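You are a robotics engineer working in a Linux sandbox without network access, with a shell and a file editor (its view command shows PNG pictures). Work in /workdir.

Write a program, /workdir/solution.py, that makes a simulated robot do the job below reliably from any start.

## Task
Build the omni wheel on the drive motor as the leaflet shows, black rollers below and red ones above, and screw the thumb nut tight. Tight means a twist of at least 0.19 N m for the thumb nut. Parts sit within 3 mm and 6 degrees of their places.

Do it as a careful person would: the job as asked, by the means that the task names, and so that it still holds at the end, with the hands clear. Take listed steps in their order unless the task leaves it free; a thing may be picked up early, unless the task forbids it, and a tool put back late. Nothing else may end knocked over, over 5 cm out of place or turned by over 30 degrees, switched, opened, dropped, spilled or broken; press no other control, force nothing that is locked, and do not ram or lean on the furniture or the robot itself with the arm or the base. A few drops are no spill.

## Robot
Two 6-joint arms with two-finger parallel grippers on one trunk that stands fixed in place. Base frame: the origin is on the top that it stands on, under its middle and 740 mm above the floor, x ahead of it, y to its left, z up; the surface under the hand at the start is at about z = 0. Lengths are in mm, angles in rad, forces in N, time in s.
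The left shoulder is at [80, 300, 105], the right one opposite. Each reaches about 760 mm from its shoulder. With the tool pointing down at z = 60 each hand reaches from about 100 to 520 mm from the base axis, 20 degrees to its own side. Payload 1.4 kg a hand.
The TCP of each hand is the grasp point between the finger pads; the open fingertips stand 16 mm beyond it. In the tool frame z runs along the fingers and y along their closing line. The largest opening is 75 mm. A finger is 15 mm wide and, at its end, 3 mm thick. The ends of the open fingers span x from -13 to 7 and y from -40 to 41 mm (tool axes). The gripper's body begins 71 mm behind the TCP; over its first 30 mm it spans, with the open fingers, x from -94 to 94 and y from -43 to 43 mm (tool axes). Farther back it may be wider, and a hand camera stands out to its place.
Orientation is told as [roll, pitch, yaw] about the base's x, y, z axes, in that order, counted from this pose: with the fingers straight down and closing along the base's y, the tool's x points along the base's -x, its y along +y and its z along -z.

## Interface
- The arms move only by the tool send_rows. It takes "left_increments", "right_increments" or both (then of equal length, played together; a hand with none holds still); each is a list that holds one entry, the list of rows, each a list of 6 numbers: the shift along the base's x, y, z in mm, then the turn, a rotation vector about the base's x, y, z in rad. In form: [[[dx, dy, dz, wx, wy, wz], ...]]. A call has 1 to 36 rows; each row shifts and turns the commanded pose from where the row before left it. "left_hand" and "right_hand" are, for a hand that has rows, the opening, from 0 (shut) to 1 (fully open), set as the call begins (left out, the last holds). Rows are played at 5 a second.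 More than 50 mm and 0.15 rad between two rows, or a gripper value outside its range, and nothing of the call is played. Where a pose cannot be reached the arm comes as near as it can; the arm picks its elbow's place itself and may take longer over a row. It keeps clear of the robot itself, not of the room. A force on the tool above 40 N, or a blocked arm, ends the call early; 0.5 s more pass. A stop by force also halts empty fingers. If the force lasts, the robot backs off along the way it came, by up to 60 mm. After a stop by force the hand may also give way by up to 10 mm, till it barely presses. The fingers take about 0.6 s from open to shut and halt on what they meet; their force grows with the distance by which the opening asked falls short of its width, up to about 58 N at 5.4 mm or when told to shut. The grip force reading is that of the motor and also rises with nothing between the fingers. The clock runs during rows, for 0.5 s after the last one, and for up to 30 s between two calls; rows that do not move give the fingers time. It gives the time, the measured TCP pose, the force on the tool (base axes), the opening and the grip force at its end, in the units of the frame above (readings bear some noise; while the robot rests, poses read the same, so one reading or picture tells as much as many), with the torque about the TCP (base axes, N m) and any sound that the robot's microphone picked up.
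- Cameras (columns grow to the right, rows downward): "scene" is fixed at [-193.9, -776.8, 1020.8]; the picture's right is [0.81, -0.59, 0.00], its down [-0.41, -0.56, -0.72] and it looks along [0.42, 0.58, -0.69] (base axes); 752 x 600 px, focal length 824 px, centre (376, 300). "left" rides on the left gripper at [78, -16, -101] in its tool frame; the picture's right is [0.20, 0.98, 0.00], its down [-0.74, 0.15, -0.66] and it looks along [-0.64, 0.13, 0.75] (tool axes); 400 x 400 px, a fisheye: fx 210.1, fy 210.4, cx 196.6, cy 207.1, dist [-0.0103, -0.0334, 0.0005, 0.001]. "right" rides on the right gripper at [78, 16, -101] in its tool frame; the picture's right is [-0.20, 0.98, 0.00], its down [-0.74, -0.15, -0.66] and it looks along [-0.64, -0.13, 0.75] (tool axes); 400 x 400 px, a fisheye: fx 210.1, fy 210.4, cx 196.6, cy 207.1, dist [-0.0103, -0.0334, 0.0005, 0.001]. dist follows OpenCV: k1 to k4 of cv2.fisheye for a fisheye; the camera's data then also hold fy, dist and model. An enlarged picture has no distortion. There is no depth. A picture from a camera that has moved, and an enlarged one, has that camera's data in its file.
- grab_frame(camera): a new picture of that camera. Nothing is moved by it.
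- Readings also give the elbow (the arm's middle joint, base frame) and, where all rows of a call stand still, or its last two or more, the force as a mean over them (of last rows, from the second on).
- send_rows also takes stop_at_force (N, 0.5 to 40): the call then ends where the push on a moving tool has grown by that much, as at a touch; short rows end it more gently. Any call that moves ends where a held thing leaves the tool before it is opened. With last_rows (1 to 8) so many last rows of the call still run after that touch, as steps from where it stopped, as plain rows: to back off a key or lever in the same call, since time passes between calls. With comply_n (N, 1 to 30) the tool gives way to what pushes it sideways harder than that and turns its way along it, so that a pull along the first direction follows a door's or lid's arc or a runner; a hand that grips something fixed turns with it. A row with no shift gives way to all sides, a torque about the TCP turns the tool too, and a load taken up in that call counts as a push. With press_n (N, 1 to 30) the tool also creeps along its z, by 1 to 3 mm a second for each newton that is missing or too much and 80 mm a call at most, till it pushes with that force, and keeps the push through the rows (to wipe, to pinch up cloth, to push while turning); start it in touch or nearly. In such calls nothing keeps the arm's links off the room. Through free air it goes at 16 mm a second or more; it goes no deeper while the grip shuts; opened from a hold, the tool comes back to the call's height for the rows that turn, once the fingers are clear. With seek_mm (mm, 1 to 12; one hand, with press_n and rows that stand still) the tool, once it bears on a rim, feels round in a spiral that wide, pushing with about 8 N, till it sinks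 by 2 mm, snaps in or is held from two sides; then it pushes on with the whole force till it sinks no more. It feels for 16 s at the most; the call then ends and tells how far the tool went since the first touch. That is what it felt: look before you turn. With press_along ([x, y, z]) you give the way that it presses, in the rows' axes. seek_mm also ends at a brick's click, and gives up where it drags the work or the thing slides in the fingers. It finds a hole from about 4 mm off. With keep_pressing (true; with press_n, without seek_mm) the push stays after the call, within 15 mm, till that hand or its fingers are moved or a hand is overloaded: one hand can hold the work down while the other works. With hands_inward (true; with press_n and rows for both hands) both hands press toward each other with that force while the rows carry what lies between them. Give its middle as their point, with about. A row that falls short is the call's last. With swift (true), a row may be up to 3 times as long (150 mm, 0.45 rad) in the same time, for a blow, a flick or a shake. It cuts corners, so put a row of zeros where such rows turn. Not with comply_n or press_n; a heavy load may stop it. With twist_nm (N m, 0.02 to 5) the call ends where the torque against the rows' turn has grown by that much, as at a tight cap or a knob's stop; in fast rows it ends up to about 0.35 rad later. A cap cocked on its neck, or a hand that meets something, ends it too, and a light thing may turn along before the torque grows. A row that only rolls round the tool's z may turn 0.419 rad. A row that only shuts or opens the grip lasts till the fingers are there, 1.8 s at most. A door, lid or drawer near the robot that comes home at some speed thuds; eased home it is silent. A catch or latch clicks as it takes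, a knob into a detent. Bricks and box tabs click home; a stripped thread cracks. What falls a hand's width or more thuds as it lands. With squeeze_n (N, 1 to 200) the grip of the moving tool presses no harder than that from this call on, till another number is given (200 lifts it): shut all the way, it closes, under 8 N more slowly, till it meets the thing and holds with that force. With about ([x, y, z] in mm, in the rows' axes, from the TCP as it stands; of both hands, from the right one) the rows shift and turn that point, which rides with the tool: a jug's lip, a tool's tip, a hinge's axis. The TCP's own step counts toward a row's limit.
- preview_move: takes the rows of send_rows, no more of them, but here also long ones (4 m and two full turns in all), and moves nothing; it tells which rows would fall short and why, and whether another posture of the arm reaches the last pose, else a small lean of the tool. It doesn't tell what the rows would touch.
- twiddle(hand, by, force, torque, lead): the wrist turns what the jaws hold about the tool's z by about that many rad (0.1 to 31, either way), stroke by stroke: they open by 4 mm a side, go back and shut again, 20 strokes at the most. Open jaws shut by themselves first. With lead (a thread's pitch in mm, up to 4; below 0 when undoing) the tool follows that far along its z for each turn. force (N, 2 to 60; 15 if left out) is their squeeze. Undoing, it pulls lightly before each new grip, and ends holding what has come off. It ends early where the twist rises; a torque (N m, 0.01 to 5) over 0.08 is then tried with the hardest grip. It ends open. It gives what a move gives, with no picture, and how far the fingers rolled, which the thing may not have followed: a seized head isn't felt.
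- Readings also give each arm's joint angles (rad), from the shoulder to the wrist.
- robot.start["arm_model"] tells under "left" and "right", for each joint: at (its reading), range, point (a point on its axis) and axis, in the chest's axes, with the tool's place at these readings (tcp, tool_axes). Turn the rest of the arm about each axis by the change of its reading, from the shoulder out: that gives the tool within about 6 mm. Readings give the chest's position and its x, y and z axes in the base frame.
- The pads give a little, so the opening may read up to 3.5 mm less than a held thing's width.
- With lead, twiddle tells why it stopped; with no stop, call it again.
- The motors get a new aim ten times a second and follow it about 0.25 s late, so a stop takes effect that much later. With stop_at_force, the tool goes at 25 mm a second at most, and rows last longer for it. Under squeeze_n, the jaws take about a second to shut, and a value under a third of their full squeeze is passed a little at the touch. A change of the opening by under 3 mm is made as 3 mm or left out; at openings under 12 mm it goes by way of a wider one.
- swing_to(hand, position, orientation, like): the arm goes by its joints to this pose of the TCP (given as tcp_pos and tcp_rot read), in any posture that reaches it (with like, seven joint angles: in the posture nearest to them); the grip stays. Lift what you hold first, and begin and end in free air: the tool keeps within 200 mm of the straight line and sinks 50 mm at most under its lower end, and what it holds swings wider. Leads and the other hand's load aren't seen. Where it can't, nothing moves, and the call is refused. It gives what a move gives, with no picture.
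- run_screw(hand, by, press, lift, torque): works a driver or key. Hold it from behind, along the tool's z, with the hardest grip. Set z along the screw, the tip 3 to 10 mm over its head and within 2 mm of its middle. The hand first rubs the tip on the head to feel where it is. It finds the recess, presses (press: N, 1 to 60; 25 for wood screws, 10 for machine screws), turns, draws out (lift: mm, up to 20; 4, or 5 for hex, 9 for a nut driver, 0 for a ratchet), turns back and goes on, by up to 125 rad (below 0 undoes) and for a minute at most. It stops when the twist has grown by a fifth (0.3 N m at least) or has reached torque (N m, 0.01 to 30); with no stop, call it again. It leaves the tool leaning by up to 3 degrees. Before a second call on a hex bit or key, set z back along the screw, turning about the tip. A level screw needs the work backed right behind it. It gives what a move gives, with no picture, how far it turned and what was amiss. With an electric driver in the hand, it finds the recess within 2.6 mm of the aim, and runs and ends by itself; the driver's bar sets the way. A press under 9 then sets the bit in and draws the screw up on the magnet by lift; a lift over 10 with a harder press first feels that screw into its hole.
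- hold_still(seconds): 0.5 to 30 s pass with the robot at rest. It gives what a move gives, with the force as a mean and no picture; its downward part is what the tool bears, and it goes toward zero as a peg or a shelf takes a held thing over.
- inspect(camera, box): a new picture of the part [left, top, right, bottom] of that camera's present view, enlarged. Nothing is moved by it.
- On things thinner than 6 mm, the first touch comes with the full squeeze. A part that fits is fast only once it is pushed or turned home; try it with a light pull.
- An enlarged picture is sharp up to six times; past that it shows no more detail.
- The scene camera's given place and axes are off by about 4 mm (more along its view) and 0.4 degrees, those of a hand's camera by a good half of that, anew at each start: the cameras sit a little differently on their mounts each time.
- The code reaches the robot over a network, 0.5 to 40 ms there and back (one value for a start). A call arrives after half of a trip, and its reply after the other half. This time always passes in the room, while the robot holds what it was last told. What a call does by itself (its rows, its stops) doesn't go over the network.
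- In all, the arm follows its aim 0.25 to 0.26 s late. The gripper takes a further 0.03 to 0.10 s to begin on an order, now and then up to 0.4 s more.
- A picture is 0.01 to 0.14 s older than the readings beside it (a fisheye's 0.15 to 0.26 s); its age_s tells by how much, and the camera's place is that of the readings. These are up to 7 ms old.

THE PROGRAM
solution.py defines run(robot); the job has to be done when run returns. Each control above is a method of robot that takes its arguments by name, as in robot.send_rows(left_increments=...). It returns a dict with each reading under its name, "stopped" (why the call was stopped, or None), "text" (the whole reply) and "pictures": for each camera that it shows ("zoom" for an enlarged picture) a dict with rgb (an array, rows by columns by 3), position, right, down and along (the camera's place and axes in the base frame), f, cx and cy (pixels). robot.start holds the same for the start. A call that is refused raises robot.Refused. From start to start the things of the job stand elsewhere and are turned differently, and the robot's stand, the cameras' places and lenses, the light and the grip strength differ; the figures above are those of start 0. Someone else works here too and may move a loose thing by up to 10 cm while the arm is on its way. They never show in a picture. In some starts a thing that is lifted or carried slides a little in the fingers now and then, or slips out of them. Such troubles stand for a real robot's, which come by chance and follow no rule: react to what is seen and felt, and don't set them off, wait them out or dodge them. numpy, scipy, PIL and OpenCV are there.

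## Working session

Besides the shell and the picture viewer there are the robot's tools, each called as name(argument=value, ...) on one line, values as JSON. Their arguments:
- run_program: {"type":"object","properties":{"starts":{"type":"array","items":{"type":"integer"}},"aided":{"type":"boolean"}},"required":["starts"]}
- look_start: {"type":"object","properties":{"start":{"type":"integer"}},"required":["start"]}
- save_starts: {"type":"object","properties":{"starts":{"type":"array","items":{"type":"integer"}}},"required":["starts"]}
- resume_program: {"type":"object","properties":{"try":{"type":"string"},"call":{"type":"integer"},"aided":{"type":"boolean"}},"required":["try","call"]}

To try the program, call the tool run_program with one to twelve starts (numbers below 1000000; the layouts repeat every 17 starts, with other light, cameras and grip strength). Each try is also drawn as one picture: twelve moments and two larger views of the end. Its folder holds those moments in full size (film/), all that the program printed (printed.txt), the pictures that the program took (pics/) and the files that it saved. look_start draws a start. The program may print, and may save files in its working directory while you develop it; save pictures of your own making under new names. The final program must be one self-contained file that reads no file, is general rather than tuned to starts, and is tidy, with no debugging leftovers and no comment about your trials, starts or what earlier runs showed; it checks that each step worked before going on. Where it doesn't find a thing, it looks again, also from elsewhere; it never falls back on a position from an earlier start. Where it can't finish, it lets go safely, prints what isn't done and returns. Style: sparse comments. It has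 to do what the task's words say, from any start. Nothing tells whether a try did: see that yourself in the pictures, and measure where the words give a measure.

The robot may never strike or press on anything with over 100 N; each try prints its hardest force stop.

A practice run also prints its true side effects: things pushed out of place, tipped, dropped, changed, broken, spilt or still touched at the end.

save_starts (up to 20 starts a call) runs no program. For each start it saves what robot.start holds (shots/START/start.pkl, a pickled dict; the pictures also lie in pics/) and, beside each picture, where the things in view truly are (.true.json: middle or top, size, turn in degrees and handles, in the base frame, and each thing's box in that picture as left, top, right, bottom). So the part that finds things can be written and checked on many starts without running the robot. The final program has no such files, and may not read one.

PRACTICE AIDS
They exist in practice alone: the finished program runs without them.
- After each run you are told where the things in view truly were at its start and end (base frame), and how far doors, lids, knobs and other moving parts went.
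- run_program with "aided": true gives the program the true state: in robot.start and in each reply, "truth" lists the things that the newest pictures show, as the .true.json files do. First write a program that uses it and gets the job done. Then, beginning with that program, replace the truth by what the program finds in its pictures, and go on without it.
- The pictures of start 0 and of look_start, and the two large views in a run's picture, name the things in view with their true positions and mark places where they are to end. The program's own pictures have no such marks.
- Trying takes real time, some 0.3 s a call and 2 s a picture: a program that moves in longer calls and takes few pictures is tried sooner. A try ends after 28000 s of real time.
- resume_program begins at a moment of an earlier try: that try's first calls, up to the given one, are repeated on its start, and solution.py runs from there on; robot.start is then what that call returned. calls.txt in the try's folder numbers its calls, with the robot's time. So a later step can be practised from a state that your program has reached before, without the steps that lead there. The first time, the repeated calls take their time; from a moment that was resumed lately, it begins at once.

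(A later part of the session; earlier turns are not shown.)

run_program(starts=[0,1,2,3,5,7,9,10], aided=true)

```text
start 0: the program ran to its end; ended at 419 s after 311 calls; force stops 0; side effects: none; picture: runs/031_start0/film.png
truly, at the start (base frame, mm): drive motor middle [306.0, -49.0, 72.0], turned -79.0 degrees; white star plate middle [257.0, 181.0, 20.0], turned -108.0 degrees; blue star plate middle [344.0, 416.0, 14.0], turned -60.0 degrees; yellow star plate middle [432.0, 213.0, 18.0], turned -110.0 degrees; black roller middle [356.0, -203.0, 22.0], turned -117.0 degrees; black roller middle [359.0, -306.0, 22.0], turned -117.0 degrees; black roller middle [445.0, -249.0, 22.0], turned -117.0 degrees; black roller middle [448.0, -352.0, 22.0], turned -117.0 degrees; red roller middle [315.0, -283.0, 22.0], turned -117.0 degrees; red roller middle [400.0, -226.0, 22.0], turned -117.0 degrees; red roller middle [403.0, -329.0, 22.0], turned -117.0 degrees; red roller middle [489.0, -272.0, 22.0], turned -117.0 degrees; thumb nut middle [477.0, 35.0, 8.0], turned -148.0 degrees; roller rack middle [402.0, -278.0, 13.0], turned -117.0 degrees; round block middle [397.0, 352.0, 7.0], turned -115.0 degrees; round block middle [432.0, 213.0, 7.0], turned -110.0 degrees
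truly, at the end (base frame, mm): drive motor middle [306.0, -49.0, 72.0], turned -79.0 degrees; white star plate middle [265.0, 187.0, 20.0], turned -106.0 degrees; blue star plate middle [344.0, 416.0, 14.0], turned -60.0 degrees; yellow star plate middle [432.0, 213.0, 18.0], turned -110.0 degrees; black roller middle [356.0, -203.0, 22.0], turned -117.0 degrees; black roller middle [359.0, -306.0, 22.0], turned -117.0 degrees; black roller middle [445.0, -249.0, 22.0], turned -117.0 degrees; black roller middle [448.0, -352.0, 22.0], turned -117.0 degrees; red roller middle [315.0, -283.0, 22.0], turned -117.0 degrees; red roller middle [400.0, -226.0, 22.0], turned -117.0 degrees; red roller middle [403.0, -329.0, 22.0], turned -117.0 degrees; red roller middle [489.0, -272.0, 22.0], turned -117.0 degrees; thumb nut middle [306.0, -49.0, 144.0], turned -42.0 degrees; round block middle [397.0, 352.0, 7.0], turned -115.0 degrees; round block middle [284.0, 200.0, 7.0], turned -118.0 degrees; roller rack middle [402.0, -278.0, 13.0], turned -117.0 degrees
Setback: the nut lies elsewhere
Setback: the nut has tipped
Setback: the nut is out of sight
Setback: phase 2
Setback: the nut has tipped
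Setback: the nut needs another hold
Setback: the nut is not where it was
Setback: the nut has tipped
Setback: the nut needs another hold
Not done: the nut is not tight; parts not fitted: 1 white, 4 black, 1 blue, 4 red, 1 yellow

start 1: the program ran to its end; ended at 430 s after 327 calls; force stops 0; side effects: none; picture: runs/031_start1/film.png
truly, at the start (base frame, mm): drive motor middle [309.0, 23.0, 72.0], turned 68.0 degrees; white star plate middle [156.0, 171.0, 6.0], turned 179.0 degrees; blue star plate middle [428.0, 455.0, 26.0], turned 125.0 degrees; yellow star plate middle [431.0, 244.0, 18.0], turned -90.0 degrees; black roller middle [251.0, -147.0, 22.0], turned -98.0 degrees; black roller middle [289.0, -243.0, 22.0], turned -98.0 degrees; black roller middle [350.0, -160.0, 22.0], turned -98.0 degrees; black roller middle [388.0, -256.0, 22.0], turned -98.0 degrees; red roller middle [239.0, -236.0, 22.0], turned -98.0 degrees; red roller middle [301.0, -153.0, 22.0], turned -98.0 degrees; red roller middle [338.0, -249.0, 22.0], turned -98.0 degrees; red roller middle [400.0, -166.0, 22.0], turned -98.0 degrees; thumb nut middle [459.0, 20.0, 8.0], turned 80.0 degrees; round block middle [431.0, 244.0, 7.0], turned -90.0 degrees; round block middle [310.0, 240.0, 7.0], turned -90.0 degrees; roller rack middle [320.0, -201.0, 13.0], turned -98.0 degrees
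truly, at the end (base frame, mm): drive motor middle [309.0, 23.0, 72.0], turned 68.0 degrees; white star plate middle [156.0, 171.0, 6.0], turned 179.0 degrees; blue star plate middle [428.0, 455.0, 26.0], turned 125.0 degrees; yellow star plate middle [431.0, 244.0, 18.0], turned -90.0 degrees; black roller middle [251.0, -147.0, 22.0], turned -98.0 degrees; black roller middle [289.0, -243.0, 22.0], turned -98.0 degrees; black roller middle [350.0, -160.0, 22.0], turned -98.0 degrees; black roller middle [388.0, -256.0, 22.0], turned -98.0 degrees; red roller middle [239.0, -236.0, 22.0], turned -98.0 degrees; red roller middle [301.0, -153.0, 22.0], turned -98.0 degrees; red roller middle [338.0, -249.0, 22.0], turned -98.0 degrees; red roller middle [400.0, -166.0, 22.0], turned -98.0 degrees; thumb nut middle [309.0, 23.0, 144.0], turned 158.0 degrees; round block middle [310.0, 240.0, 7.0], turned -90.0 degrees; roller rack middle [320.0, -201.0, 13.0], turned -98.0 degrees; round block middle [431.0, 244.0, 7.0], turned -90.0 degrees
Setback: the nut has tipped
Setback: the nut needs another hold
Setback: phase 2
Setback: the nut has tipped
Setback: stopped in row 3 (right hand): the held thing left the tool; the commanded pose is now the measured one
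Setback: the nut has tipped
Setback: the hand does not get to the nut
Setback: the nut has tipped
Setback: the hand does not get to the nut
Setback: the nut has tipped
Setback: the nut needs another hold
Not done: the nut is not tight; parts not fitted: 1 white, 4 black, 1 blue, 4 red, 1 yellow

start 2: the program ran to its end; ended at 381 s after 302 calls; force stops 0; side effects: none; picture: runs/031_start2/film.png
truly, at the start (base frame, mm): drive motor middle [232.0, 80.0, 72.0], turned -13.0 degrees; white star plate middle [219.0, 259.0, 18.0], turned 18.0 degrees; blue star plate middle [225.0, 534.0, 14.0], turned -135.0 degrees; yellow star plate middle [375.0, 350.0, 18.0], turned -82.0 degrees; black roller middle [186.0, -119.0, 22.0], turned -86.0 degrees; black roller middle [243.0, -205.0, 22.0], turned -86.0 degrees; black roller middle [286.0, -111.0, 22.0], turned -86.0 degrees; black roller middle [343.0, -197.0, 22.0], turned -86.0 degrees; red roller middle [193.0, -209.0, 22.0], turned -86.0 degrees; red roller middle [236.0, -115.0, 22.0], turned -86.0 degrees; red roller middle [293.0, -201.0, 22.0], turned -86.0 degrees; red roller middle [336.0, -108.0, 22.0], turned -86.0 degrees; thumb nut middle [349.0, 90.0, 8.0], turned 15.0 degrees; round block middle [375.0, 350.0, 7.0], turned -82.0 degrees; round block middle [241.0, 291.0, 7.0], turned -87.0 degrees; roller rack middle [265.0, -158.0, 13.0], turned -86.0 degrees
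truly, at the end (base frame, mm): drive motor middle [232.0, 80.0, 72.0], turned -13.0 degrees; white star plate middle [219.0, 259.0, 18.0], turned 18.0 degrees; blue star plate middle [225.0, 534.0, 14.0], turned -135.0 degrees; yellow star plate middle [375.0, 350.0, 18.0], turned -82.0 degrees; black roller middle [186.0, -119.0, 22.0], turned -86.0 degrees; black roller middle [243.0, -205.0, 22.0], turned -86.0 degrees; black roller middle [286.0, -111.0, 22.0], turned -86.0 degrees; black roller middle [343.0, -197.0, 22.0], turned -86.0 degrees; red roller middle [236.0, -115.0, 22.0], turned -86.0 degrees; red roller middle [293.0, -201.0, 22.0], turned -86.0 degrees; red roller middle [336.0, -108.0, 22.0], turned -86.0 degrees; thumb nut middle [232.0, 80.0, 144.0], turned -31.0 degrees; round block middle [241.0, 291.0, 7.0], turned -87.0 degrees; round block middle [310.0, 493.0, 7.0], turned -53.0 degrees; round block middle [375.0, 350.0, 7.0], turned -82.0 degrees; roller rack middle [265.0, -158.0, 13.0], turned -86.0 degrees
Setback: the nut has tipped
Setback: the nut needs another hold
Setback: phase 2
Setback: the nut has tipped
Setback: the nut needs another hold
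Setback: the nut is not where it was
Setback: the nut has tipped
Setback: the nut needs another hold
Not done: the nut is not tight; parts not fitted: 1 white, 4 black, 1 blue, 4 red, 1 yellow

start 3: the program ran to its end; ended at 417 s after 313 calls; force stops 0; side effects: none; picture: runs/031_start3/film.png
truly, at the start (base frame, mm): drive motor middle [304.0, -117.0, 72.0], turned 18.0 degrees; white star plate middle [299.0, 98.0, 15.0], turned 91.0 degrees; blue star plate middle [344.0, 333.0, 21.0], turned 33.0 degrees; yellow star plate middle [445.0, 77.0, 18.0], turned -97.0 degrees; black roller middle [173.0, -302.0, 22.0], turned -74.0 degrees; black roller middle [246.0, -374.0, 22.0], turned -74.0 degrees; black roller middle [269.0, -274.0, 22.0], turned -74.0 degrees; black roller middle [342.0, -346.0, 22.0], turned -74.0 degrees; red roller middle [198.0, -388.0, 22.0], turned -74.0 degrees; red roller middle [221.0, -288.0, 22.0], turned -74.0 degrees; red roller middle [294.0, -360.0, 22.0], turned -74.0 degrees; red roller middle [317.0, -260.0, 22.0], turned -74.0 degrees; thumb nut middle [550.0, -341.0, 8.0], turned -131.0 degrees; round block middle [402.0, 281.0, 7.0], turned -104.0 degrees; roller rack middle [258.0, -324.0, 13.0], turned -74.0 degrees; round block middle [330.0, 145.0, 7.0], turned -94.0 degrees
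truly, at the end (base frame, mm): drive motor middle [304.0, -117.0, 72.0], turned 18.0 degrees; white star plate middle [299.0, 98.0, 15.0], turned 91.0 degrees; blue star plate middle [344.0, 333.0, 21.0], turned 33.0 degrees; yellow star plate middle [445.0, 77.0, 18.0], turned -97.0 degrees; black roller middle [173.0, -302.0, 22.0], turned -74.0 degrees; black roller middle [246.0, -374.0, 22.0], turned -74.0 degrees; black roller middle [269.0, -274.0, 22.0], turned -74.0 degrees; black roller middle [342.0, -346.0, 22.0], turned -74.0 degrees; red roller middle [198.0, -388.0, 22.0], turned -74.0 degrees; red roller middle [221.0, -288.0, 22.0], turned -74.0 degrees; red roller middle [294.0, -360.0, 22.0], turned -74.0 degrees; red roller middle [317.0, -260.0, 22.0], turned -74.0 degrees; thumb nut middle [304.0, -117.0, 144.0], turned -138.0 degrees; roller rack middle [258.0, -324.0, 13.0], turned -74.0 degrees; round block middle [402.0, 281.0, 7.0], turned -104.0 degrees; round block middle [330.0, 145.0, 7.0], turned -94.0 degrees
Setback: the nut lies elsewhere
Setback: the nut has tipped
Setback: the hand does not get to the nut
Setback: the nut has tipped
Setback: the nut needs another hold
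Setback: phase 2
Setback: the nut has tipped
Setback: the nut is out of sight
Setback: the nut has tipped
Setback: the nut has tipped
Not done: the nut is not tight; parts not fitted: 1 white, 4 black, 1 blue, 4 red, 1 yellow

start 5: the program ran to its end; ended at 381 s after 265 calls; force stops 0; side effects: none; picture: runs/031_start5/film.png
truly, at the start (base frame, mm): drive motor middle [370.0, -104.0, 72.0], turned -84.0 degrees; white star plate middle [140.0, -36.0, 6.0], turned 113.0 degrees; blue star plate middle [263.0, 366.0, 23.0], turned -50.0 degrees; yellow star plate middle [412.0, 167.0, 18.0], turned -63.0 degrees; black roller middle [227.0, -261.0, 22.0], turned -88.0 degrees; black roller middle [280.0, -350.0, 22.0], turned -88.0 degrees; black roller middle [327.0, -258.0, 22.0], turned -88.0 degrees; black roller middle [380.0, -347.0, 22.0], turned -88.0 degrees; red roller middle [230.0, -351.0, 22.0], turned -88.0 degrees; red roller middle [277.0, -260.0, 22.0], turned -88.0 degrees; red roller middle [330.0, -348.0, 22.0], turned -88.0 degrees; red roller middle [377.0, -257.0, 22.0], turned -88.0 degrees; thumb nut middle [432.0, 48.0, 8.0], turned 113.0 degrees; roller rack middle [304.0, -304.0, 13.0], turned -88.0 degrees; round block middle [412.0, 167.0, 7.0], turned -63.0 degrees; round block middle [227.0, 319.0, 7.0], turned -109.0 degrees
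truly, at the end (base frame, mm): drive motor middle [370.0, -104.0, 72.0], turned -84.0 degrees; white star plate middle [140.0, -36.0, 6.0], turned 113.0 degrees; blue star plate middle [263.0, 366.0, 23.0], turned -50.0 degrees; yellow star plate middle [412.0, 167.0, 18.0], turned -63.0 degrees; black roller middle [227.0, -261.0, 22.0], turned -88.0 degrees; black roller middle [280.0, -350.0, 22.0], turned -88.0 degrees; black roller middle [327.0, -258.0, 22.0], turned -88.0 degrees; black roller middle [380.0, -347.0, 22.0], turned -88.0 degrees; red roller middle [230.0, -351.0, 22.0], turned -88.0 degrees; red roller middle [277.0, -260.0, 22.0], turned -88.0 degrees; red roller middle [330.0, -348.0, 22.0], turned -88.0 degrees; red roller middle [377.0, -257.0, 22.0], turned -88.0 degrees; thumb nut middle [370.0, -104.0, 144.0], turned 98.0 degrees; round block middle [227.0, 319.0, 7.0], turned -109.0 degrees; roller rack middle [304.0, -304.0, 13.0], turned -88.0 degrees; round block middle [260.0, 140.0, 7.0], turned -90.0 degrees
Setback: the nut has tipped
Setback: the nut is out of sight
Setback: the nut needs another hold
Setback: phase 2
Setback: the nut has tipped
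Setback: stopped in row 12 (right hand): the held thing left the tool; the commanded pose is now the measured one
Setback: the nut has tipped
Setback: the nut needs another hold
Setback: the nut needs another hold
Not done: the nut is not tight; parts not fitted: 1 white, 4 black, 1 blue, 4 red, 1 yellow

start 7: the program ran to its end; ended at 478 s after 382 calls; force stops 1, the hardest at 40 N; side effects: none; picture: runs/031_start7/film.png
truly, at the start (base frame, mm): drive motor middle [322.0, 116.0, 72.0], turned 7.0 degrees; white star plate middle [399.0, 451.0, 6.0], turned 131.0 degrees; blue star plate middle [200.0, 374.0, 14.0], turned -81.0 degrees; yellow star plate middle [464.0, 264.0, 18.0], turned -93.0 degrees; black roller middle [310.0, -141.0, 22.0], turned -117.0 degrees; black roller middle [314.0, -244.0, 22.0], turned -117.0 degrees; black roller middle [400.0, -186.0, 22.0], turned -117.0 degrees; black roller middle [404.0, -289.0, 22.0], turned -117.0 degrees; red roller middle [270.0, -221.0, 22.0], turned -117.0 degrees; red roller middle [355.0, -163.0, 22.0], turned -117.0 degrees; red roller middle [359.0, -266.0, 22.0], turned -117.0 degrees; red roller middle [444.0, -208.0, 22.0], turned -117.0 degrees; thumb nut middle [467.0, 36.0, 8.0], turned -155.0 degrees; round block middle [464.0, 264.0, 7.0], turned -93.0 degrees; roller rack middle [357.0, -215.0, 13.0], turned -117.0 degrees; round block middle [300.0, 390.0, 7.0], turned -90.0 degrees
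truly, at the end (base frame, mm): drive motor middle [230.0, 85.0, 72.0], turned -1.0 degrees; white star plate middle [399.0, 451.0, 6.0], turned 131.0 degrees; blue star plate middle [200.0, 374.0, 14.0], turned -81.0 degrees; yellow star plate middle [464.0, 264.0, 18.0], turned -93.0 degrees; black roller middle [310.0, -141.0, 22.0], turned -117.0 degrees; black roller middle [314.0, -244.0, 22.0], turned -117.0 degrees; black roller middle [400.0, -186.0, 22.0], turned -117.0 degrees; black roller middle [404.0, -289.0, 22.0], turned -117.0 degrees; red roller middle [270.0, -221.0, 22.0], turned -117.0 degrees; red roller middle [355.0, -163.0, 22.0], turned -117.0 degrees; red roller middle [359.0, -266.0, 22.0], turned -117.0 degrees; red roller middle [444.0, -208.0, 22.0], turned -117.0 degrees; thumb nut middle [181.0, -20.0, 18.0], turned -55.0 degrees; round block middle [300.0, 390.0, 7.0], turned -90.0 degrees; round block middle [260.0, 240.0, 7.0], turned -90.0 degrees; roller rack middle [357.0, -215.0, 13.0], turned -117.0 degrees
Setback: the nut lies elsewhere
Setback: the nut has tipped
Setback: the nut is out of sight
Setback: phase 2
Setback: the nut lies elsewhere
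Setback: the nut has tipped
Setback: the nut is out of sight
Setback: the nut has tipped
Setback: injected while standing
Setback: the nut has tipped
Setback: stopped in row 4 (right hand): the force on the tool passed its limit at 40 N (the readings are from after the stop); th
Setback: the nut is not where it was
Setback: the nut has tipped
Not done: the nut is not tight; parts not fitted: 1 white, 4 black, 1 blue, 4 red, 1 yellow, 1 nut

start 9: the program ran to its end; ended at 440 s after 332 calls; force stops 0; side effects: none; picture: runs/031_start9/film.png
truly, at the start (base frame, mm): drive motor middle [364.0, 22.0, 72.0], turned -72.0 degrees; white star plate middle [273.0, 182.0, 14.0], turned 102.0 degrees; blue star plate middle [206.0, 479.0, 14.0], turned 134.0 degrees; yellow star plate middle [433.0, 226.0, 18.0], turned -67.0 degrees; black roller middle [251.0, -253.0, 22.0], turned -57.0 degrees; black roller middle [342.0, -302.0, 22.0], turned -57.0 degrees; black roller middle [335.0, -199.0, 22.0], turned -57.0 degrees; black roller middle [426.0, -247.0, 22.0], turned -57.0 degrees; red roller middle [300.0, -329.0, 22.0], turned -57.0 degrees; red roller middle [293.0, -226.0, 22.0], turned -57.0 degrees; red roller middle [384.0, -274.0, 22.0], turned -57.0 degrees; red roller middle [377.0, -172.0, 22.0], turned -57.0 degrees; thumb nut middle [485.0, 40.0, 8.0], turned 7.0 degrees; round block middle [433.0, 226.0, 7.0], turned -67.0 degrees; roller rack middle [339.0, -250.0, 13.0], turned -57.0 degrees; round block middle [310.0, 240.0, 7.0], turned -90.0 degrees
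truly, at the end (base frame, mm): drive motor middle [277.0, -1.0, 72.0], turned -68.0 degrees; white star plate middle [273.0, 182.0, 14.0], turned 102.0 degrees; blue star plate middle [206.0, 479.0, 14.0], turned 134.0 degrees; yellow star plate middle [433.0, 226.0, 18.0], turned -67.0 degrees; black roller middle [251.0, -253.0, 22.0], turned -57.0 degrees; black roller middle [342.0, -302.0, 22.0], turned -57.0 degrees; black roller middle [335.0, -199.0, 22.0], turned -57.0 degrees; black roller middle [426.0, -247.0, 22.0], turned -57.0 degrees; red roller middle [300.0, -329.0, 22.0], turned -57.0 degrees; red roller middle [293.0, -226.0, 22.0], turned -57.0 degrees; red roller middle [384.0, -274.0, 22.0], turned -57.0 degrees; red roller middle [377.0, -172.0, 22.0], turned -57.0 degrees; thumb nut middle [277.0, -1.0, 144.0], turned -22.0 degrees; round block middle [244.0, 399.0, 7.0], turned -111.0 degrees; roller rack middle [339.0, -250.0, 13.0], turned -57.0 degrees; round block middle [310.0, 240.0, 7.0], turned -90.0 degrees
Setback: the nut has tipped
Setback: the nut is out of sight
Setback: the nut needs another hold
Setback: the nut is out of sight
Setback: phase 2
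Setback: the nut has tipped
Setback: the nut is out of sight
Setback: injected while standing
Setback: the motor lies elsewhere
Not done: the nut is not tight; parts not fitted: 1 white, 4 black, 1 blue, 4 red, 1 yellow

start 10: the program ran to its end; ended at 395 s after 302 calls; force stops 0; side effects: none; picture: runs/031_start10/film.png
truly, at the start (base frame, mm): drive motor middle [481.0, 47.0, 72.0], turned 103.0 degrees; white star plate middle [413.0, -182.0, 6.0], turned -49.0 degrees; blue star plate middle [694.0, 124.0, 14.0], turned 43.0 degrees; yellow star plate middle [666.0, -149.0, 18.0], turned -172.0 degrees; black roller middle [231.0, -28.0, 22.0], turned -166.0 degrees; black roller middle [155.0, -99.0, 22.0], turned -166.0 degrees; black roller middle [255.0, -125.0, 22.0], turned -166.0 degrees; black roller middle [180.0, -196.0, 22.0], turned -166.0 degrees; red roller middle [143.0, -50.0, 22.0], turned -166.0 degrees; red roller middle [243.0, -77.0, 22.0], turned -166.0 degrees; red roller middle [167.0, -147.0, 22.0], turned -166.0 degrees; red roller middle [267.0, -174.0, 22.0], turned -166.0 degrees; thumb nut middle [536.0, -201.0, 8.0], turned -72.0 degrees; wheel leaflet middle [439.0, -389.0, 133.0], turned 179.0 degrees; roller rack middle [205.0, -112.0, 13.0], turned -166.0 degrees; round block middle [666.0, -149.0, 7.0], turned -172.0 degrees
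truly, at the end (base frame, mm): drive motor middle [481.0, 47.0, 72.0], turned 103.0 degrees; white star plate middle [413.0, -182.0, 6.0], turned -49.0 degrees; blue star plate middle [694.0, 124.0, 14.0], turned 43.0 degrees; yellow star plate middle [666.0, -149.0, 18.0], turned -172.0 degrees; black roller middle [231.0, -28.0, 22.0], turned -166.0 degrees; black roller middle [155.0, -99.0, 22.0], turned -166.0 degrees; black roller middle [255.0, -125.0, 22.0], turned -166.0 degrees; black roller middle [180.0, -196.0, 22.0], turned -166.0 degrees; red roller middle [143.0, -50.0, 22.0], turned -166.0 degrees; red roller middle [243.0, -77.0, 22.0], turned -166.0 degrees; red roller middle [167.0, -147.0, 22.0], turned -166.0 degrees; red roller middle [267.0, -174.0, 22.0], turned -166.0 degrees; thumb nut middle [481.0, 47.0, 144.0], turned -175.0 degrees; wheel leaflet middle [439.0, -389.0, 133.0], turned 179.0 degrees; roller rack middle [205.0, -112.0, 13.0], turned -166.0 degrees
Setback: the nut has tipped
Setback: stopped in row 7 (right hand): the held thing left the tool; the commanded pose is now the measured one
Setback: the nut has tipped
Setback: the nut is out of sight
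Setback: phase 2
Setback: the nut has tipped
Setback: the nut needs another hold
Setback: the nut needs another hold
Not done: the nut is not tight; parts not fitted: 1 white, 4 black, 1 blue, 4 red, 1 yellow
```

```bash
cd /workdir/runs; for s in 0 1 3 7; do echo "=== $s"; grep -E "^PLAN|^SET DOWN|^TRUTH|^SETBACK|^way up|^held|^PHASE|^gap|^spot nut|^search.* nut" 031_start$s/log.txt | sed -E 's/np.float64//g; s/ +/ /g' | cut -c1-105; done
```

```text
=== 0
search scene nut rough [-145. 277.5] merit 0.02 140 at [-141.3 275.2 -0.1] -> [-141.3 275.2 0. ] -1.89 0.
search scene nut rough [-142.5 15. ] merit 0.04 154 at [-131.6 18.6 0.1] -> [-131.6 18.6 0. ] 144.81 90.0
search scene nut rough [-97.5 357.5] merit 0.01 134 at [-100.9 359.7 0.1] -> [-100.9 359.7 0. ] 34.47 90.
search left nut rough [492.5 12.5] merit 0.89 152 at [484.3 18.5 5.9] -> [480.6 20.7 0. ] 1.12 2.84
PLAN nut 0.25 left pitch 20.00 [-4.4 0. 23.7] False
spot nut 0.89 125 [-54. 33.7 -3.3 -5.6 -5.9 -1.9]
SETBACK the nut lies elsewhere
PLAN nut 0.52 left pitch 15.00 [-4.1 0. 23.7] False
spot nut 0.81 116 [ 0.7 1.6 -3.5 1.2 0.6 4.4]
way up 2.74 [((0.68), 142), ((0.48), 186)]
SETBACK the nut has tipped
PLAN edge 22.14 right pitch 130.00 [-6.5 -0. -2.6] False
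spot nut 0.92 99 [ 0.6 24.6 10.2 3.9 -3.7 -1.9]
way up 175.34 [((0.46), 169), ((0.69), 149)]
gap 34.30 17.60
SETBACK the nut is out of sight
SET DOWN nut [180 150 0] 15.00 90 [ 1.6 0.6 1.7 0.7 2.2 -1.9]
TRUTH ([208.0, 145.0, 17.0], -76.0, 90)
PLAN edge 3.30 right pitch 90.00 [-11. 0. 9.] False
spot nut 0.90 100 [13.9 10.2 4.8 0.9 -2.1 0. ]
way up 88.18 [((0.53), 185), ((0.75), 152)]
gap 34.80 17.30
held [-0.8 0.8 0.5 -0.1 1.1 -0.1] 34.80
SET DOWN nut [150 30 0] 75.00 50 [ 1.3 -0. 2.4 0.1 1.6 -0. ]
TRUTH ([162.0, 26.0, 8.0], -60.0, 180)
PHASE 2
SETBACK phase 2
search scene nut rough [-145. 15.] merit 0.06 148 at [-142.4 18.4 0.1] -> [-142.4 18.4 0. ] 90.38 89.99
search scene nut rough [462.5 277.5] merit 0.18 59 at [454.8 272.4 -0.1] -> [454.8 272.4 0. ] 4.23 0.15
search scene nut rough [405. 252.5] merit 0.21 59 at [401.6 258.9 0.7] -> [401.6 258.9 0. ] 5.73 90.54
search left nut rough [165. 10.] merit 0.75 149 at [164.6 11.4 3.8] -> [163.6 16.3 0. ] 5.51 2.20
PLAN nut 1.60 left pitch 25.00 [-5. 0. 23.5] [ 0. 0. 127.]
spot nut 0.80 109 [-13.3 -8.8 -7.1 -5.6 2.8 3.1]
way up 3.12 [((0.65), 150), ((0.67), 191)]
SETBACK the nut has tipped
PLAN edge 20.70 left pitch 130.00 [-6.5 -0. -2.6] False
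spot nut 0.87 113 [ 1.2 -6.8 5.9 -2.7 0.6 2.5]
way up 177.51 [((0.64), 174), ((0.55), 144)]
gap 35.00 17.40
held [ 1.2 -0.1 1.4 0.1 0.5 -0.2] 35.00
SET DOWN nut [180 0 0] 45.00 90 [ 1.5 0.8 1.5 1.4 2.1 -0.7]
TRUTH ([187.0, 15.0, 18.0], -46.0, 90)
SETBACK the nut needs another hold
PLAN nut 10.40 left pitch 55.00 [-5.6 0. 20.4] [ 0. 0. 127.]
spot nut 0.77 58 [ -4.9 5.7 -11.5 2.1 -1.1 -1.9]
SETBACK the nut is not where it was
search scene nut rough [402.5 255. ] merit 0.21 65 at [413.4 254.6 0.5] -> [413.4 254.6 0. ] 67.01 89.93
search scene nut rough [-145. 17.5] merit 0.04 142 at [-142.5 20.7 0.2] -> [-142.5 20.7 0. ] 91.37 90.01
search scene nut rough [462.5 277.5] merit 0.18 58 at [454.8 272.3 -0.1] -> [454.8 272.3 0. ] 1.90 0.12
search left nut rough [492.5 182.5] merit 0.24 150 at [494.2 183.9 -4. ] -> [497.4 183.4 0. ] -5.15 17.60
search left nut rough [400. 215.] merit 0.33 89 at [408.8 202.1 4.7] -> [403.9 202.8 0. ] 71.34 84.02
search left nut rough [460. 242.5] merit 0.31 142 at [465.4 237.5 -0.9] -> [466.2 237.5 0. ] 57.42 85.33
search left nut rough [505. 187.5] merit 0.25 152 at [505.1 184.3 -5.1] -> [509.1 183.1 0. ] 0.06 17.19
search left nut rough [410. 222.5] merit 0.27 82 at [421. 208.2 7.8] -> [413. 210.5 0. ] 68.02 87.68
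search left nut rough [440. 162.5] merit 0.21 139 at [448.1 146.2 8.5] -> [441.1 149.5 0. ] 90.39 88.58
search right nut rough [202.5 50. ] merit 0.80 149 at [189.1 23.4 28.9] -> [180.7 -9.2 0. ] 45.25 87.26
PLAN nut 1.31 right pitch 30.00 [-5.1 0. 23.2] [ 0. 0. 127.]
spot nut 0.78 101 [ 0.8 40.5 26. -63.9 61.7 -0.5]
way up 87.37 [((0.68), 174), ((0.68), 132)]
SETBACK the nut has tipped
PLAN edge 2.07 left pitch 90.00 [11. 0. 11.] False
spot nut 0.87 86 [ -4.2 -26.8 -3.8 -1.6 4.7 2.4]
way up 91.71 [((0.69), 138), ((0.5), 164)]
gap 34.80 17.90
held [ 2.5 0.7 1.4 0.3 -0.6 0.1] 34.80
SET DOWN nut [180 -30 0] -150.00 -50 [ 1.6 0.7 1.5 1.3 2.2 -0.9]
TRUTH ([183.0, -27.0, 8.0], -45.0, 0)
SETBACK the nut needs another hold
PLAN nut 2.24 right pitch 15.00 [-4.1 0. 23.7] [ 0. 0. 127.]
spot nut 0.86 113 [ 1.8 23.7 3.4 3.9 -2.9 -1.4]
way up 4.38 [((0.73), 148), ((0.5), 193)]
gap 34.60 17.20
held [ 1.4 0.9 -0.1 0. -1. 0.3] 34.60
=== 1
search scene nut rough [455. 15.] merit 0.85 153 at [454.3 15.8 3.2] -> [454.3 15.8 0. ] -0.27 1.15
PLAN nut 0.25 right pitch 20.00 [-4.4 0. 23.7] False
spot nut 0.85 110 [11.2 5.2 -6.1 1. -2.7 0.5]
way up 1.09 [((0.71), 150), ((0.5), 191)]
SETBACK the nut has tipped
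PLAN edge 20.87 right pitch 130.00 [-6.5 -0. -2.6] False
spot nut 0.88 111 [ -3.2 5.7 -0.5 -1. 0.6 -12.6]
way up 178.22 [((0.49), 171), ((0.64), 153)]
gap 35.30 19.30
held [0.3 0.8 0.1 0.5 0.3 0.3] 35.30
SET DOWN nut [180 -30 0] -45.00 90 [ 1.5 0.7 1.6 1.3 2.1 -0.7]
TRUTH ([187.0, -40.0, 18.0], 44.0, 90)
SETBACK the nut needs another hold
PLAN edge 0.53 right pitch 70.00 [10. 0. 14.7] False
spot nut 0.85 105 [-0.4 -3.8 -5.2 -0.3 -1.8 -1.4]
way up 87.84 [((0.61), 144), ((0.7), 186)]
gap 34.70 19.80
held [ 0. -0.2 1. -0.2 0.6 0.8] 34.70
SET DOWN nut [150 60 0] 150.00 -50 [ 1.6 0.6 1.5 1.2 1.9 -1. ]
TRUTH ([147.0, 63.0, 8.0], -15.0, 180)
PHASE 2
SETBACK phase 2
search scene nut rough [385. 240.] merit 0.23 148 at [376. 246.8 -0.1] -> [376. 246.8 0. ] -2.42 90.19
search scene nut rough [430. 195.] merit 0.30 137 at [437.3 182.6 -0.4] -> [437.3 182.6 0. ] 90.72 90.15
search scene nut rough [477.5 240. ] merit 0.23 154 at [473.7 239.5 -1. ] -> [473.7 239.5 0. ] -2.57 89.8
search left nut rough [137.5 95. ] merit 0.71 122 at [135.7 89.4 -12.7] -> [139.6 65.2 0. ] 1.02 3.70
PLAN nut 0.47 left pitch 20.00 [-4.4 0. 23.7] [ 0. 0. 127.]
spot nut 0.78 114 [ 14.9 9. -11.4 1.8 2.9 1.8]
way up 2.69 [((0.63), 145), ((0.63), 189)]
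SETBACK the nut has tipped
PLAN edge 22.39 right pitch 130.00 [-6.5 -0. -2.6] False
spot nut 0.83 117 [-2.7 -7.4 -2.1 1.5 -0.8 0.5]
way up 179.62 [((0.66), 174), ((0.56), 144)]
gap 34.40 18.90
held [ 6. -1.4 0.1 1.1 0.3 -0.6] 34.40
SET DOWN nut [420 30 0] 120.00 90 [0.4 1. 1.1 1.1 0.9 1.5]
SETBACK stopped in row 3 (right hand): the held thing left the tool; the commanded pose is now the measur
search scene nut rough [385. 240.] merit 0.23 148 at [375.9 246.8 -0. ] -> [375.9 246.8 0. ] -2.47 90.18
search scene nut rough [477.5 240. ] merit 0.23 154 at [473.6 239.5 -0.9] -> [473.6 239.5 0. ] -2.61 89.8
search scene nut rough [430. 195.] merit 0.31 136 at [437.3 182.5 -0.4] -> [437.3 182.5 0. ] 90.75 90.10
search left nut rough [202.5 45. ] merit 0.76 152 at [206.7 28.9 -0.8] -> [207.2 27.9 0. ] 96.91 86.09
PLAN nut 1.56 left pitch 20.00 [-4.4 0. 23.7] [ 0. 0. 127.]
spot nut 0.91 56 [ 28.3 -4. 5.5 -85.1 -9.1 -2.5]
way up 86.61 [((0.6), 115), ((0.7), 102)]
SETBACK the nut has tipped
PLAN edge 3.42 left pitch 70.00 [-10.7 0. 12.8] False
spot nut 0.87 86 [ 1. -1.7 3.4 7.1 2.1 0.5]
way up 95.83 [((0.81), 172), ((0.58), 156)]
SETBACK the hand does not get to the nut
search scene nut rough [385. 240.] merit 0.23 149 at [376. 246.9 -0. ] -> [376. 246.9 0. ] -2.35 90.14
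search scene nut rough [477.5 240. ] merit 0.23 154 at [473.6 239.5 -0.9] -> [473.6 239.5 0. ] -2.60 89.8
search scene nut rough [430. 195.] merit 0.30 136 at [437.2 182.6 -0.5] -> [437.2 182.6 0. ] 90.70 90.03
search left nut rough [205. 42.5] merit 0.78 152 at [206.3 28.5 0.9] -> [205.8 29.7 0. ] 95.98 86.67
PLAN nut 1.91 left pitch 25.00 [-5. 0. 23.5] [ 0. 0. 127.]
spot nut 0.83 78 [ 29.4 -6.7 6.9 -85.5 -9.2 -1.5]
way up 85.39 [((0.55), 163), ((0.77), 169)]
SETBACK the nut has tipped
PLAN edge 3.55 left pitch 90.00 [-11. 0. 9.] False
spot nut 0.90 97 [ 5.2 -5.2 -6. 5.9 -0.2 0.8]
way up 95.27 [((0.7), 183), ((0.6), 147)]
SETBACK the hand does not get to the nut
search scene nut rough [385. 240.] merit 0.23 149 at [376. 246.9 -0.1] -> [376. 246.9 0. ] -2.25 90.12
search scene nut rough [477.5 240. ] merit 0.23 154 at [473.8 239.5 -1.3] -> [473.8 239.5 0. ] -2.26 89.7
search scene nut rough [430. 195.] merit 0.30 137 at [437.2 182.6 -0.3] -> [437.2 182.6 0. ] 90.72 90.16
search left nut rough [202.5 45. ] merit 0.79 152 at [205.8 29.5 0.3] -> [205.6 29.9 0. ] 94.98 86.58
PLAN nut 4.14 right pitch 20.00 [-4.4 0. 23.7] [ 0. 0. 127.]
spot nut 0.86 88 [ 27.8 -29.6 12.2 -88.9 -7.6 3.7]
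way up 90.59 [((0.56), 155), ((0.78), 169)]
SETBACK the nut has tipped
PLAN edge 3.23 right pitch 70.00 [10. 0. 14.7] False
spot nut 0.93 111 [-0.5 7. -4.1 0. -0.9 -2.1]
way up 89.07 [((0.74), 144), ((0.56), 188)]
gap 34.60 20.20
held [2.3 0. 1.5 1. 0.8 0.1] 34.60
SET DOWN nut [270 150 0] 180.00 -50 [ 1.3 0.8 1.2 1.1 1.9 -1.9]
TRUTH ([260.0, 157.0, 8.0], 165.0, 0)
SETBACK the nut needs another hold
PLAN nut 4.09 right pitch 15.00 [-4.1 0. 23.7] [ 0. 0. 127.]
spot nut 0.85 117 [-5.4 9.1 -2.8 0.4 2. -5.2]
way up 1.04 [((0.69), 142), ((0.47), 186)]
gap 34.40 20.00
held [ 0.5 -0.1 1.8 -0. -1. 0.1] 34.40
=== 3
search scene nut rough [ 557.5 -345. ] merit 0.57 65 at [ 555. -342.4 0.9] -> [ 555. -342.4 0. ] -3.71 0.
search scene nut rough [500. 72.5] merit 0.20 152 at [500.3 80.8 0.3] -> [500.3 80.8 0. ] -10.60 90.17
search scene nut rough [460. 127.5] merit 0.21 134 at [477.9 128.5 0.3] -> [477.9 128.5 0. ] 117.78 89.36
search left nut rough [377.5 105. ] merit 0.29 139 at [369.5 102.5 13.1] -> [357.2 109.3 0. ] 35.68 81.00
search left nut rough [460. 102.5] merit 0.30 143 at [463.2 97.5 -7.1] -> [468.6 95.3 0. ] -4.64 23.13
search left nut rough [412.5 62.5] merit 0.26 152 at [428. 45.1 -1.1] -> [428.8 44.6 0. ] 109.94 95.30
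search left nut rough [487.5 75. ] merit 0.26 148 at [489.4 71.5 -6.2] -> [493.4 69. 0. ] 4.54 17.35
search left nut rough [442.5 27.5] merit 0.25 140 at [442. 38.2 6.3] -> [438.1 41.4 0. ] -0.84 12.89
search left nut rough [400. 77.5] merit 0.26 89 at [409.6 59.6 5.6] -> [405.8 62.8 0. ] 55.47 86.66
search right nut rough [ 580. -322.5] merit 0.90 154 at [ 564.6 -319.9 11.1] -> [ 557.2 -318.6 0. ] 2.78 
PLAN nut 0.12 right pitch 15.00 [-4.1 0. 23.7] False
spot nut 0.85 112 [ 3.5 -25. -2.8 -0.2 -4.6 1.5]
SETBACK the nut lies elsewhere
PLAN nut 0.94 right pitch 15.00 [-4.1 0. 23.7] False
spot nut 0.83 113 [ 0.2 -0.4 -2.3 0.9 -0.7 -0.8]
way up 2.47 [((0.73), 145), ((0.59), 189)]
SETBACK the nut has tipped
PLAN edge 21.14 right pitch 130.00 [-6.5 -0. -2.6] False
spot nut 0.89 111 [-0. -3.1 8.5 -1.7 -3.6 0.7]
way up 176.73 [((0.55), 172), ((0.76), 146)]
SETBACK the hand does not get to the nut
search scene nut rough [500. 72.5] merit 0.20 152 at [500.9 81.3 0.5] -> [500.9 81.3 0. ] -10.84 89.89
search scene nut rough [460. 127.5] merit 0.22 134 at [478.9 128.8 0.5] -> [478.9 128.8 0. ] 119.53 89.60
search scene nut rough [407.5 87.5] merit 0.29 149 at [406.2 94.9 0.9] -> [406.2 94.9 0. ] 12.62 90.42
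search left nut rough [460. 102.5] merit 0.32 141 at [460.4 96.2 -5.1] -> [464.4 94.6 0. ] 2.68 24.99
search left nut rough [377.5 105. ] merit 0.28 138 at [387.6 90.9 -2.7] -> [389.9 89.6 0. ] 37.47 82.01
search left nut rough [420. 145.] merit 0.25 152 at [423.8 138.7 4. ] -> [420.3 139.9 0. ] -4.46 87.54
search left nut rough [487.5 72.5] merit 0.28 147 at [489.8 69.7 -7.1] -> [494.4 66.9 0. ] -1.65 17.74
search left nut rough [440. 27.5] merit 0.25 148 at [446.2 32. 1.3] -> [445.4 32.6 0. ] 0.28 17.75
search left nut rough [400. 75.] merit 0.27 135 at [401.2 66.1 12.1] -> [392.8 73.1 0. ] 55.48 84.01
search right nut rough [ 580. -325.] merit 0.90 154 at [ 564.1 -322.5 11.5] -> [ 556.4 -321.1 0. ] 1.62 3
PLAN nut 2.35 right pitch 25.00 [-5. 0. 23.5] False
spot nut 0.88 123 [ 3.6 -17.2 -1.7 1.5 -3.2 4.8]
way up 3.75 [((0.71), 150), ((0.54), 191)]
SETBACK the nut has tipped
PLAN edge 24.12 right pitch 130.00 [-6.5 -0. -2.6] False
spot nut 0.90 115 [-1. -0.4 6.3 -0.2 -4.3 -4.4]
way up 175.98 [((0.5), 169), ((0.68), 144)]
gap 35.10 18.90
held [ 0.1 -1.1 -1.6 -0.4 -0.6 0.1] 35.10
SET DOWN nut [240 0 0] -30.00 90 [ 1.4 0.6 1.7 1.1 2.2 -1.1]
TRUTH ([261.0, -10.0, 17.0], 60.0, 90)
SETBACK the nut needs another hold
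PLAN edge 1.88 left pitch 90.00 [-11. 0. 9.] False
spot nut 0.91 96 [ 9.7 4.5 -4.1 1.3 3.1 3.6]
way up 94.08 [((0.54), 182), ((0.69), 148)]
gap 34.50 19.60
held [-1.4 -0.4 1. 0.6 -0.5 -0.4] 34.50
SET DOWN nut [180 60 0] -60.00 50 [ 1.1 -0.4 2.7 0.2 1.6 0.1]
TRUTH ([178.0, 57.0, 8.0], 130.0, 180)
PHASE 2
SETBACK phase 2
search scene nut rough [180. 55.] merit 0.77 152 at [181.5 54.3 -1. ] -> [181.5 54.3 0. ] -1.68 0.95
PLAN nut 2.08 right pitch 10.00 [-3.7 0. 23.6] [ 0. 0. 127.]
spot nut 0.77 117 [-7.7 17.1 -3.9 4.9 -2.9 3.2]
way up 3.63 [((0.61), 150), ((0.62), 190)]
SETBACK the nut has tipped
PLAN edge 21.46 right pitch 130.00 [-6.5 -0. -2.6] False
spot nut 0.84 111 [ 3.3 3.9 11.4 4.6 -1.5 3.3]
way up 175.81 [((0.74), 172), ((0.63), 144)]
gap 33.60 19.70
SETBACK the nut is out of sight
SET DOWN nut [210 60 0] -15.00 90 [ 1.5 0.7 1.6 1. 2.2 -1.3]
TRUTH ([195.0, 60.0, 8.0], -84.0, 0)
PLAN edge 1.06 right pitch 70.00 [10. 0. 14.7] False
spot nut 0.73 88 [-29.2 18.9 -5. 2.5 7. -5.9]
way up 92.89 [((0.46), 144), ((0.42), 185)]
SETBACK the nut has tipped
PLAN nut 8.73 left pitch 50.00 [-5.9 0. 21.1] [ 0. 0. 127.]
spot nut 0.96 81 [ 9.7 6.2 -6.2 -35.2 -88.2 4.2]
way up 4.05 [((0.84), 113), ((0.63), 139)]
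SETBACK the nut has tipped
PLAN nut 2.89 left pitch 30.00 [-5.1 0. 23.2] [ 0. 0. 127.]
spot nut 0.90 111 [ -5.7 -2.1 -11. -0.1 -0.2 -1.6]
way up 1.61 [((0.76), 144), ((0.53), 185)]
gap 34.80 20.50
held [-1.1 -0.2 0.5 0. -0.6 -0.1] 34.80
=== 7
search scene nut rough [437.5 57.5] merit 0.93 129 at [441.7 51.5 -0.4] -> [441.7 51.5 0. ] 2.62 0.63
PLAN nut 0.00 left pitch 10.00 [-3.7 0. 23.6] False
spot nut 0.79 98 [ 31.3 -9.2 -10.8 0.5 -5.1 22.2]
SETBACK the nut lies elsewhere
PLAN nut 0.52 left pitch 15.00 [-4.1 0. 23.7] False
spot nut 0.86 101 [ 1.2 -9.1 -9. 4.1 1.1 -5.7]
way up 1.54 [((0.7), 142), ((0.49), 186)]
SETBACK the nut has tipped
PLAN edge 21.94 left pitch 130.00 [-6.5 -0. -2.6] False
spot nut 0.88 109 [-1.3 9.9 2.4 5.6 0.3 -4.6]
way up 174.16 [((0.44), 173), ((0.63), 146)]
gap 34.70 18.90
SETBACK the nut is out of sight
SET DOWN nut [180 -30 0] 30.00 90 [ 1.6 0.8 1.5 1.3 2.2 -0.9]
TRUTH ([189.0, -24.0, 18.0], -55.0, 90)
PLAN edge 1.84 left pitch 70.00 [10. 0. 14.7] False
spot nut 0.82 102 [ 0. -8.6 -6.2 0.8 -0.5 -0.4]
way up 88.82 [((0.61), 144), ((0.67), 189)]
gap 35.00 19.10
held [ 1.3 -1.5 2.6 -0.3 -1.8 -0.3] 35.00
SET DOWN nut [180 -60 0] 30.00 -50 [1. 0.5 1.7 1. 1.3 1.5]
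TRUTH ([189.0, -62.0, 8.0], 20.0, 180)
PHASE 2
SETBACK phase 2
search scene nut rough [160. -32.5] merit 0.80 140 at [163.1 -38.3 -2. ] -> [163.1 -38.3 0. ] 4.72 0.60
PLAN nut 0.97 left pitch 20.00 [-4.4 0. 23.7] [ 0. 0. 127.]
spot nut 0.76 104 [ 27.5 -38.8 -12. -4.3 0.8 -7.9]
SETBACK the nut lies elsewhere
PLAN nut 0.44 left pitch 10.00 [-3.7 0. 23.6] [ 0. 0. 127.]
spot nut 0.73 115 [ 6.2 11.4 -4.2 9.3 -3.7 -4.3]
way up 1.09 [((0.59), 145), ((0.61), 188)]
SETBACK the nut has tipped
PLAN edge 20.47 left pitch 130.00 [-6.5 -0. -2.6] False
spot nut 0.83 113 [ 9.4 0. -4.5 1.7 -3.9 -0.1]
way up 175.59 [((0.64), 176), ((0.6), 144)]
SETBACK the nut is out of sight
search scene nut rough [160. -32.5] merit 0.80 140 at [164. -39.6 -2.5] -> [164. -39.6 0. ] 5.47 0.63
PLAN nut 2.53 left pitch 30.00 [-5.1 0. 23.2] [ 0. 0. 127.]
spot nut 0.80 112 [ 22.9 -34.6 -8.1 -3.3 1.2 -5.3]
way up 1.33 [((0.67), 144), ((0.66), 185)]
SETBACK the nut has tipped
PLAN edge 23.54 left pitch 130.00 [-6.5 -0. -2.6] False
spot nut 0.82 105 [-7.9 -2.9 -2.8 -2.6 0.6 -3.7]
way up 177.56 [((0.7), 174), ((0.64), 144)]
gap 35.00 19.70
held [ 0.3 0.7 -0.8 -0.2 0.4 -0.3] 35.00
SET DOWN nut [180 -30 0] 30.00 90 [ 1.6 0.8 1.5 1.3 2.2 -0.9]
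TRUTH ([181.0, -20.0, 18.0], -55.0, 90)
SETBACK injected while standing
search scene nut rough [500. 262.5] merit 0.28 131 at [493. 259. -0.2] -> [493. 259. 0.] -0.20 0.71
search scene nut rough [450. 220.] merit 0.25 141 at [454.1 224. -0.3] -> [454.1 224. 0. ] 7.63 0.76
search scene nut rough [407.5 267.5] merit 0.33 134 at [420.4 269.2 -0.2] -> [420.4 269.2 0. ] -7.15 1.02
search left nut rough [540. 255.] merit 0.26 136 at [545.2 252.6 -7.1] -> [550.4 252.7 0. ] 1.35 16.09
search left nut rough [445. 267.5] merit 0.24 89 at [459.8 256. 3.2] -> [456.9 255.9 0. ] 86.14 87.50
search left nut rough [500. 307.5] merit 0.31 138 at [515.6 305.4 -5.3] -> [519.6 306. 0. ] 66.92 85.71
search left nut rough [400. 270.] merit 0.35 90 at [410.3 260.5 6.9] -> [402.5 261.3 0. ] 82.84 84.57
search left nut rough [485. 260.] merit 0.23 86 at [493.2 250.2 0.8] -> [492.5 250.3 0. ] 88.45 87.50
search left nut rough [450. 307.5] merit 0.23 142 at [466.7 302.7 -2.3] -> [468.9 302.8 0. ] 64.39 81.09
search right nut rough [185. -12.5] merit 0.77 152 at [175.1 -25.1 18.5] -> [168.5 -50.8 0. ] 35.03 90.34
PLAN nut 5.31 right pitch 30.00 [-5.1 0. 23.2] [ 0. 0. 127.]
spot nut 0.82 107 [ 10.3 34.1 18.4 -46.2 77.6 6.4]
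way up 89.71 [((0.67), 143), ((0.71), 184)]
SETBACK the nut has tipped
PLAN edge 4.95 right pitch 70.00 [-10.7 0. 12.8] False
spot nut 0.78 80 [-1.5 -2.2 -3.4 -0.7 1.5 0.3]
way up 90.53 [((0.68), 169), ((0.54), 165)]
SETBACK stopped in row 4 (right hand): the force on the tool passed its limit at 40 N (the readings are f
search scene nut rough [500. 262.5] merit 0.29 129 at [493. 259. -0.1] -> [493. 259. 0.] -2.37 0.77
search scene nut rough [450. 220.] merit 0.25 142 at [455.1 225.2 -0.3] -> [455.1 225.2 0. ] 15.38 0.68
search scene nut rough [407.5 267.5] merit 0.33 130 at [419.8 268.8 0.1] -> [419.8 268.8 0. ] -2.10 1.05
search left nut rough [542.5 255. ] merit 0.29 144 at [530.5 261.4 6. ] -> [526. 261.2 0. ] 3.48 17.02
search left nut rough [447.5 270. ] merit 0.28 83 at [459.8 257.2 4.6] -> [455.6 257. 0. ] 82.74 83.78
search left nut rough [502.5 310. ] merit 0.31 138 at [518.3 305.7 -5.4] -> [522.5 306.4 0. ] 67.34 85.40
search left nut rough [400. 270.] merit 0.34 88 at [410.7 260.2 6. ] -> [403.9 260.9 0. ] 82.73 84.43
search left nut rough [485. 260.] merit 0.25 88 at [492.7 250.1 0.7] -> [492.1 250.2 0. ] 88.84 87.82
search left nut rough [432.5 225. ] merit 0.22 143 at [455.6 207.3 -1.2] -> [456.8 207. 0. ] 104.67 92.47
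search right nut rough [187.5 -12.5] merit 0.58 149 at [185.7 0.1 -13.1] -> [190. 15.5 0. ] 34.46 82.22
PLAN nut 4.24 left pitch 20.00 [-4.4 0. 23.7] [ 0. 0. 127.]
spot nut 0.58 73 [ -0.4 -48.5 2.5 -43.1 82.6 -10.8]
SETBACK the nut is not where it was
search scene nut rough [500. 262.5] merit 0.29 128 at [492.9 258.7 -0.1] -> [492.9 258.7 0. ] 3.46 0.77
search scene nut rough [450. 220.] merit 0.26 128 at [454.3 224.2 -0.3] -> [454.3 224.2 0. ] 2.73 0.86
search scene nut rough [407.5 267.5] merit 0.31 144 at [420. 269.1 0. ] -> [420. 269.1 0. ] -7.97 0.94
search left nut rough [542.5 257.5] merit 0.23 150 at [549.8 257.3 -7.9] -> [555.6 257.5 0. ] 4.39 15.69
search left nut rough [445. 270.] merit 0.19 81 at [461.8 257.9 3.5] -> [458.6 257.8 0. ] 83.14 83.50
search left nut rough [502.5 310. ] merit 0.30 139 at [517.3 306.2 -4.9] -> [521. 306.8 0. ] 66.67 86.16
search left nut rough [400. 270.] merit 0.34 88 at [410.3 260.1 6.4] -> [403. 260.9 0. ] 82.93 85.09
search left nut rough [485. 260.] merit 0.24 85 at [492. 250.1 1.4] -> [490.8 250.3 0. ] 88.45 87.76
search left nut rough [450. 307.5] merit 0.22 140 at [464.2 301.8 -0.1] -> [464.4 301.8 0. ] 62.13 82.24
search right nut rough [187.5 -12.5] merit 0.51 149 at [183.9 -7.2 -4.2] -> [185.3 -2.1 0. ] 33.85 84.95
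search right nut rough [472.5 322.5] merit 0.39 131 at [470. 317.4 3.1] -> [469.2 316.2 0. ] -0.20 13.89
search right nut rough [425. 275.] merit 0.30 140 at [435.7 288.6 13.6] -> [432.2 282.8 0. ] 70.75 95.51
search left nut rough [532.5 190. ] merit 0.00 0 at [532.5 190. 0. ] -> [532.5 190. 0. ] 0.00 0.00
search left nut rough [205. -22.5] merit 0.68 82 at [195.1 -35.2 2.7] -> [193.7 -32.6 0. ] 29.39 87.94
PLAN nut 1.83 left pitch 10.00 [-3.7 0. 23.6] [ 0. 0. 127.]
spot nut 0.86 99 [-11.9 1.8 10.2 -43.8 76.5 -1. ]
way up 88.01 [((0.67), 144), ((0.47), 174)]
SETBACK the nut has tipped
```

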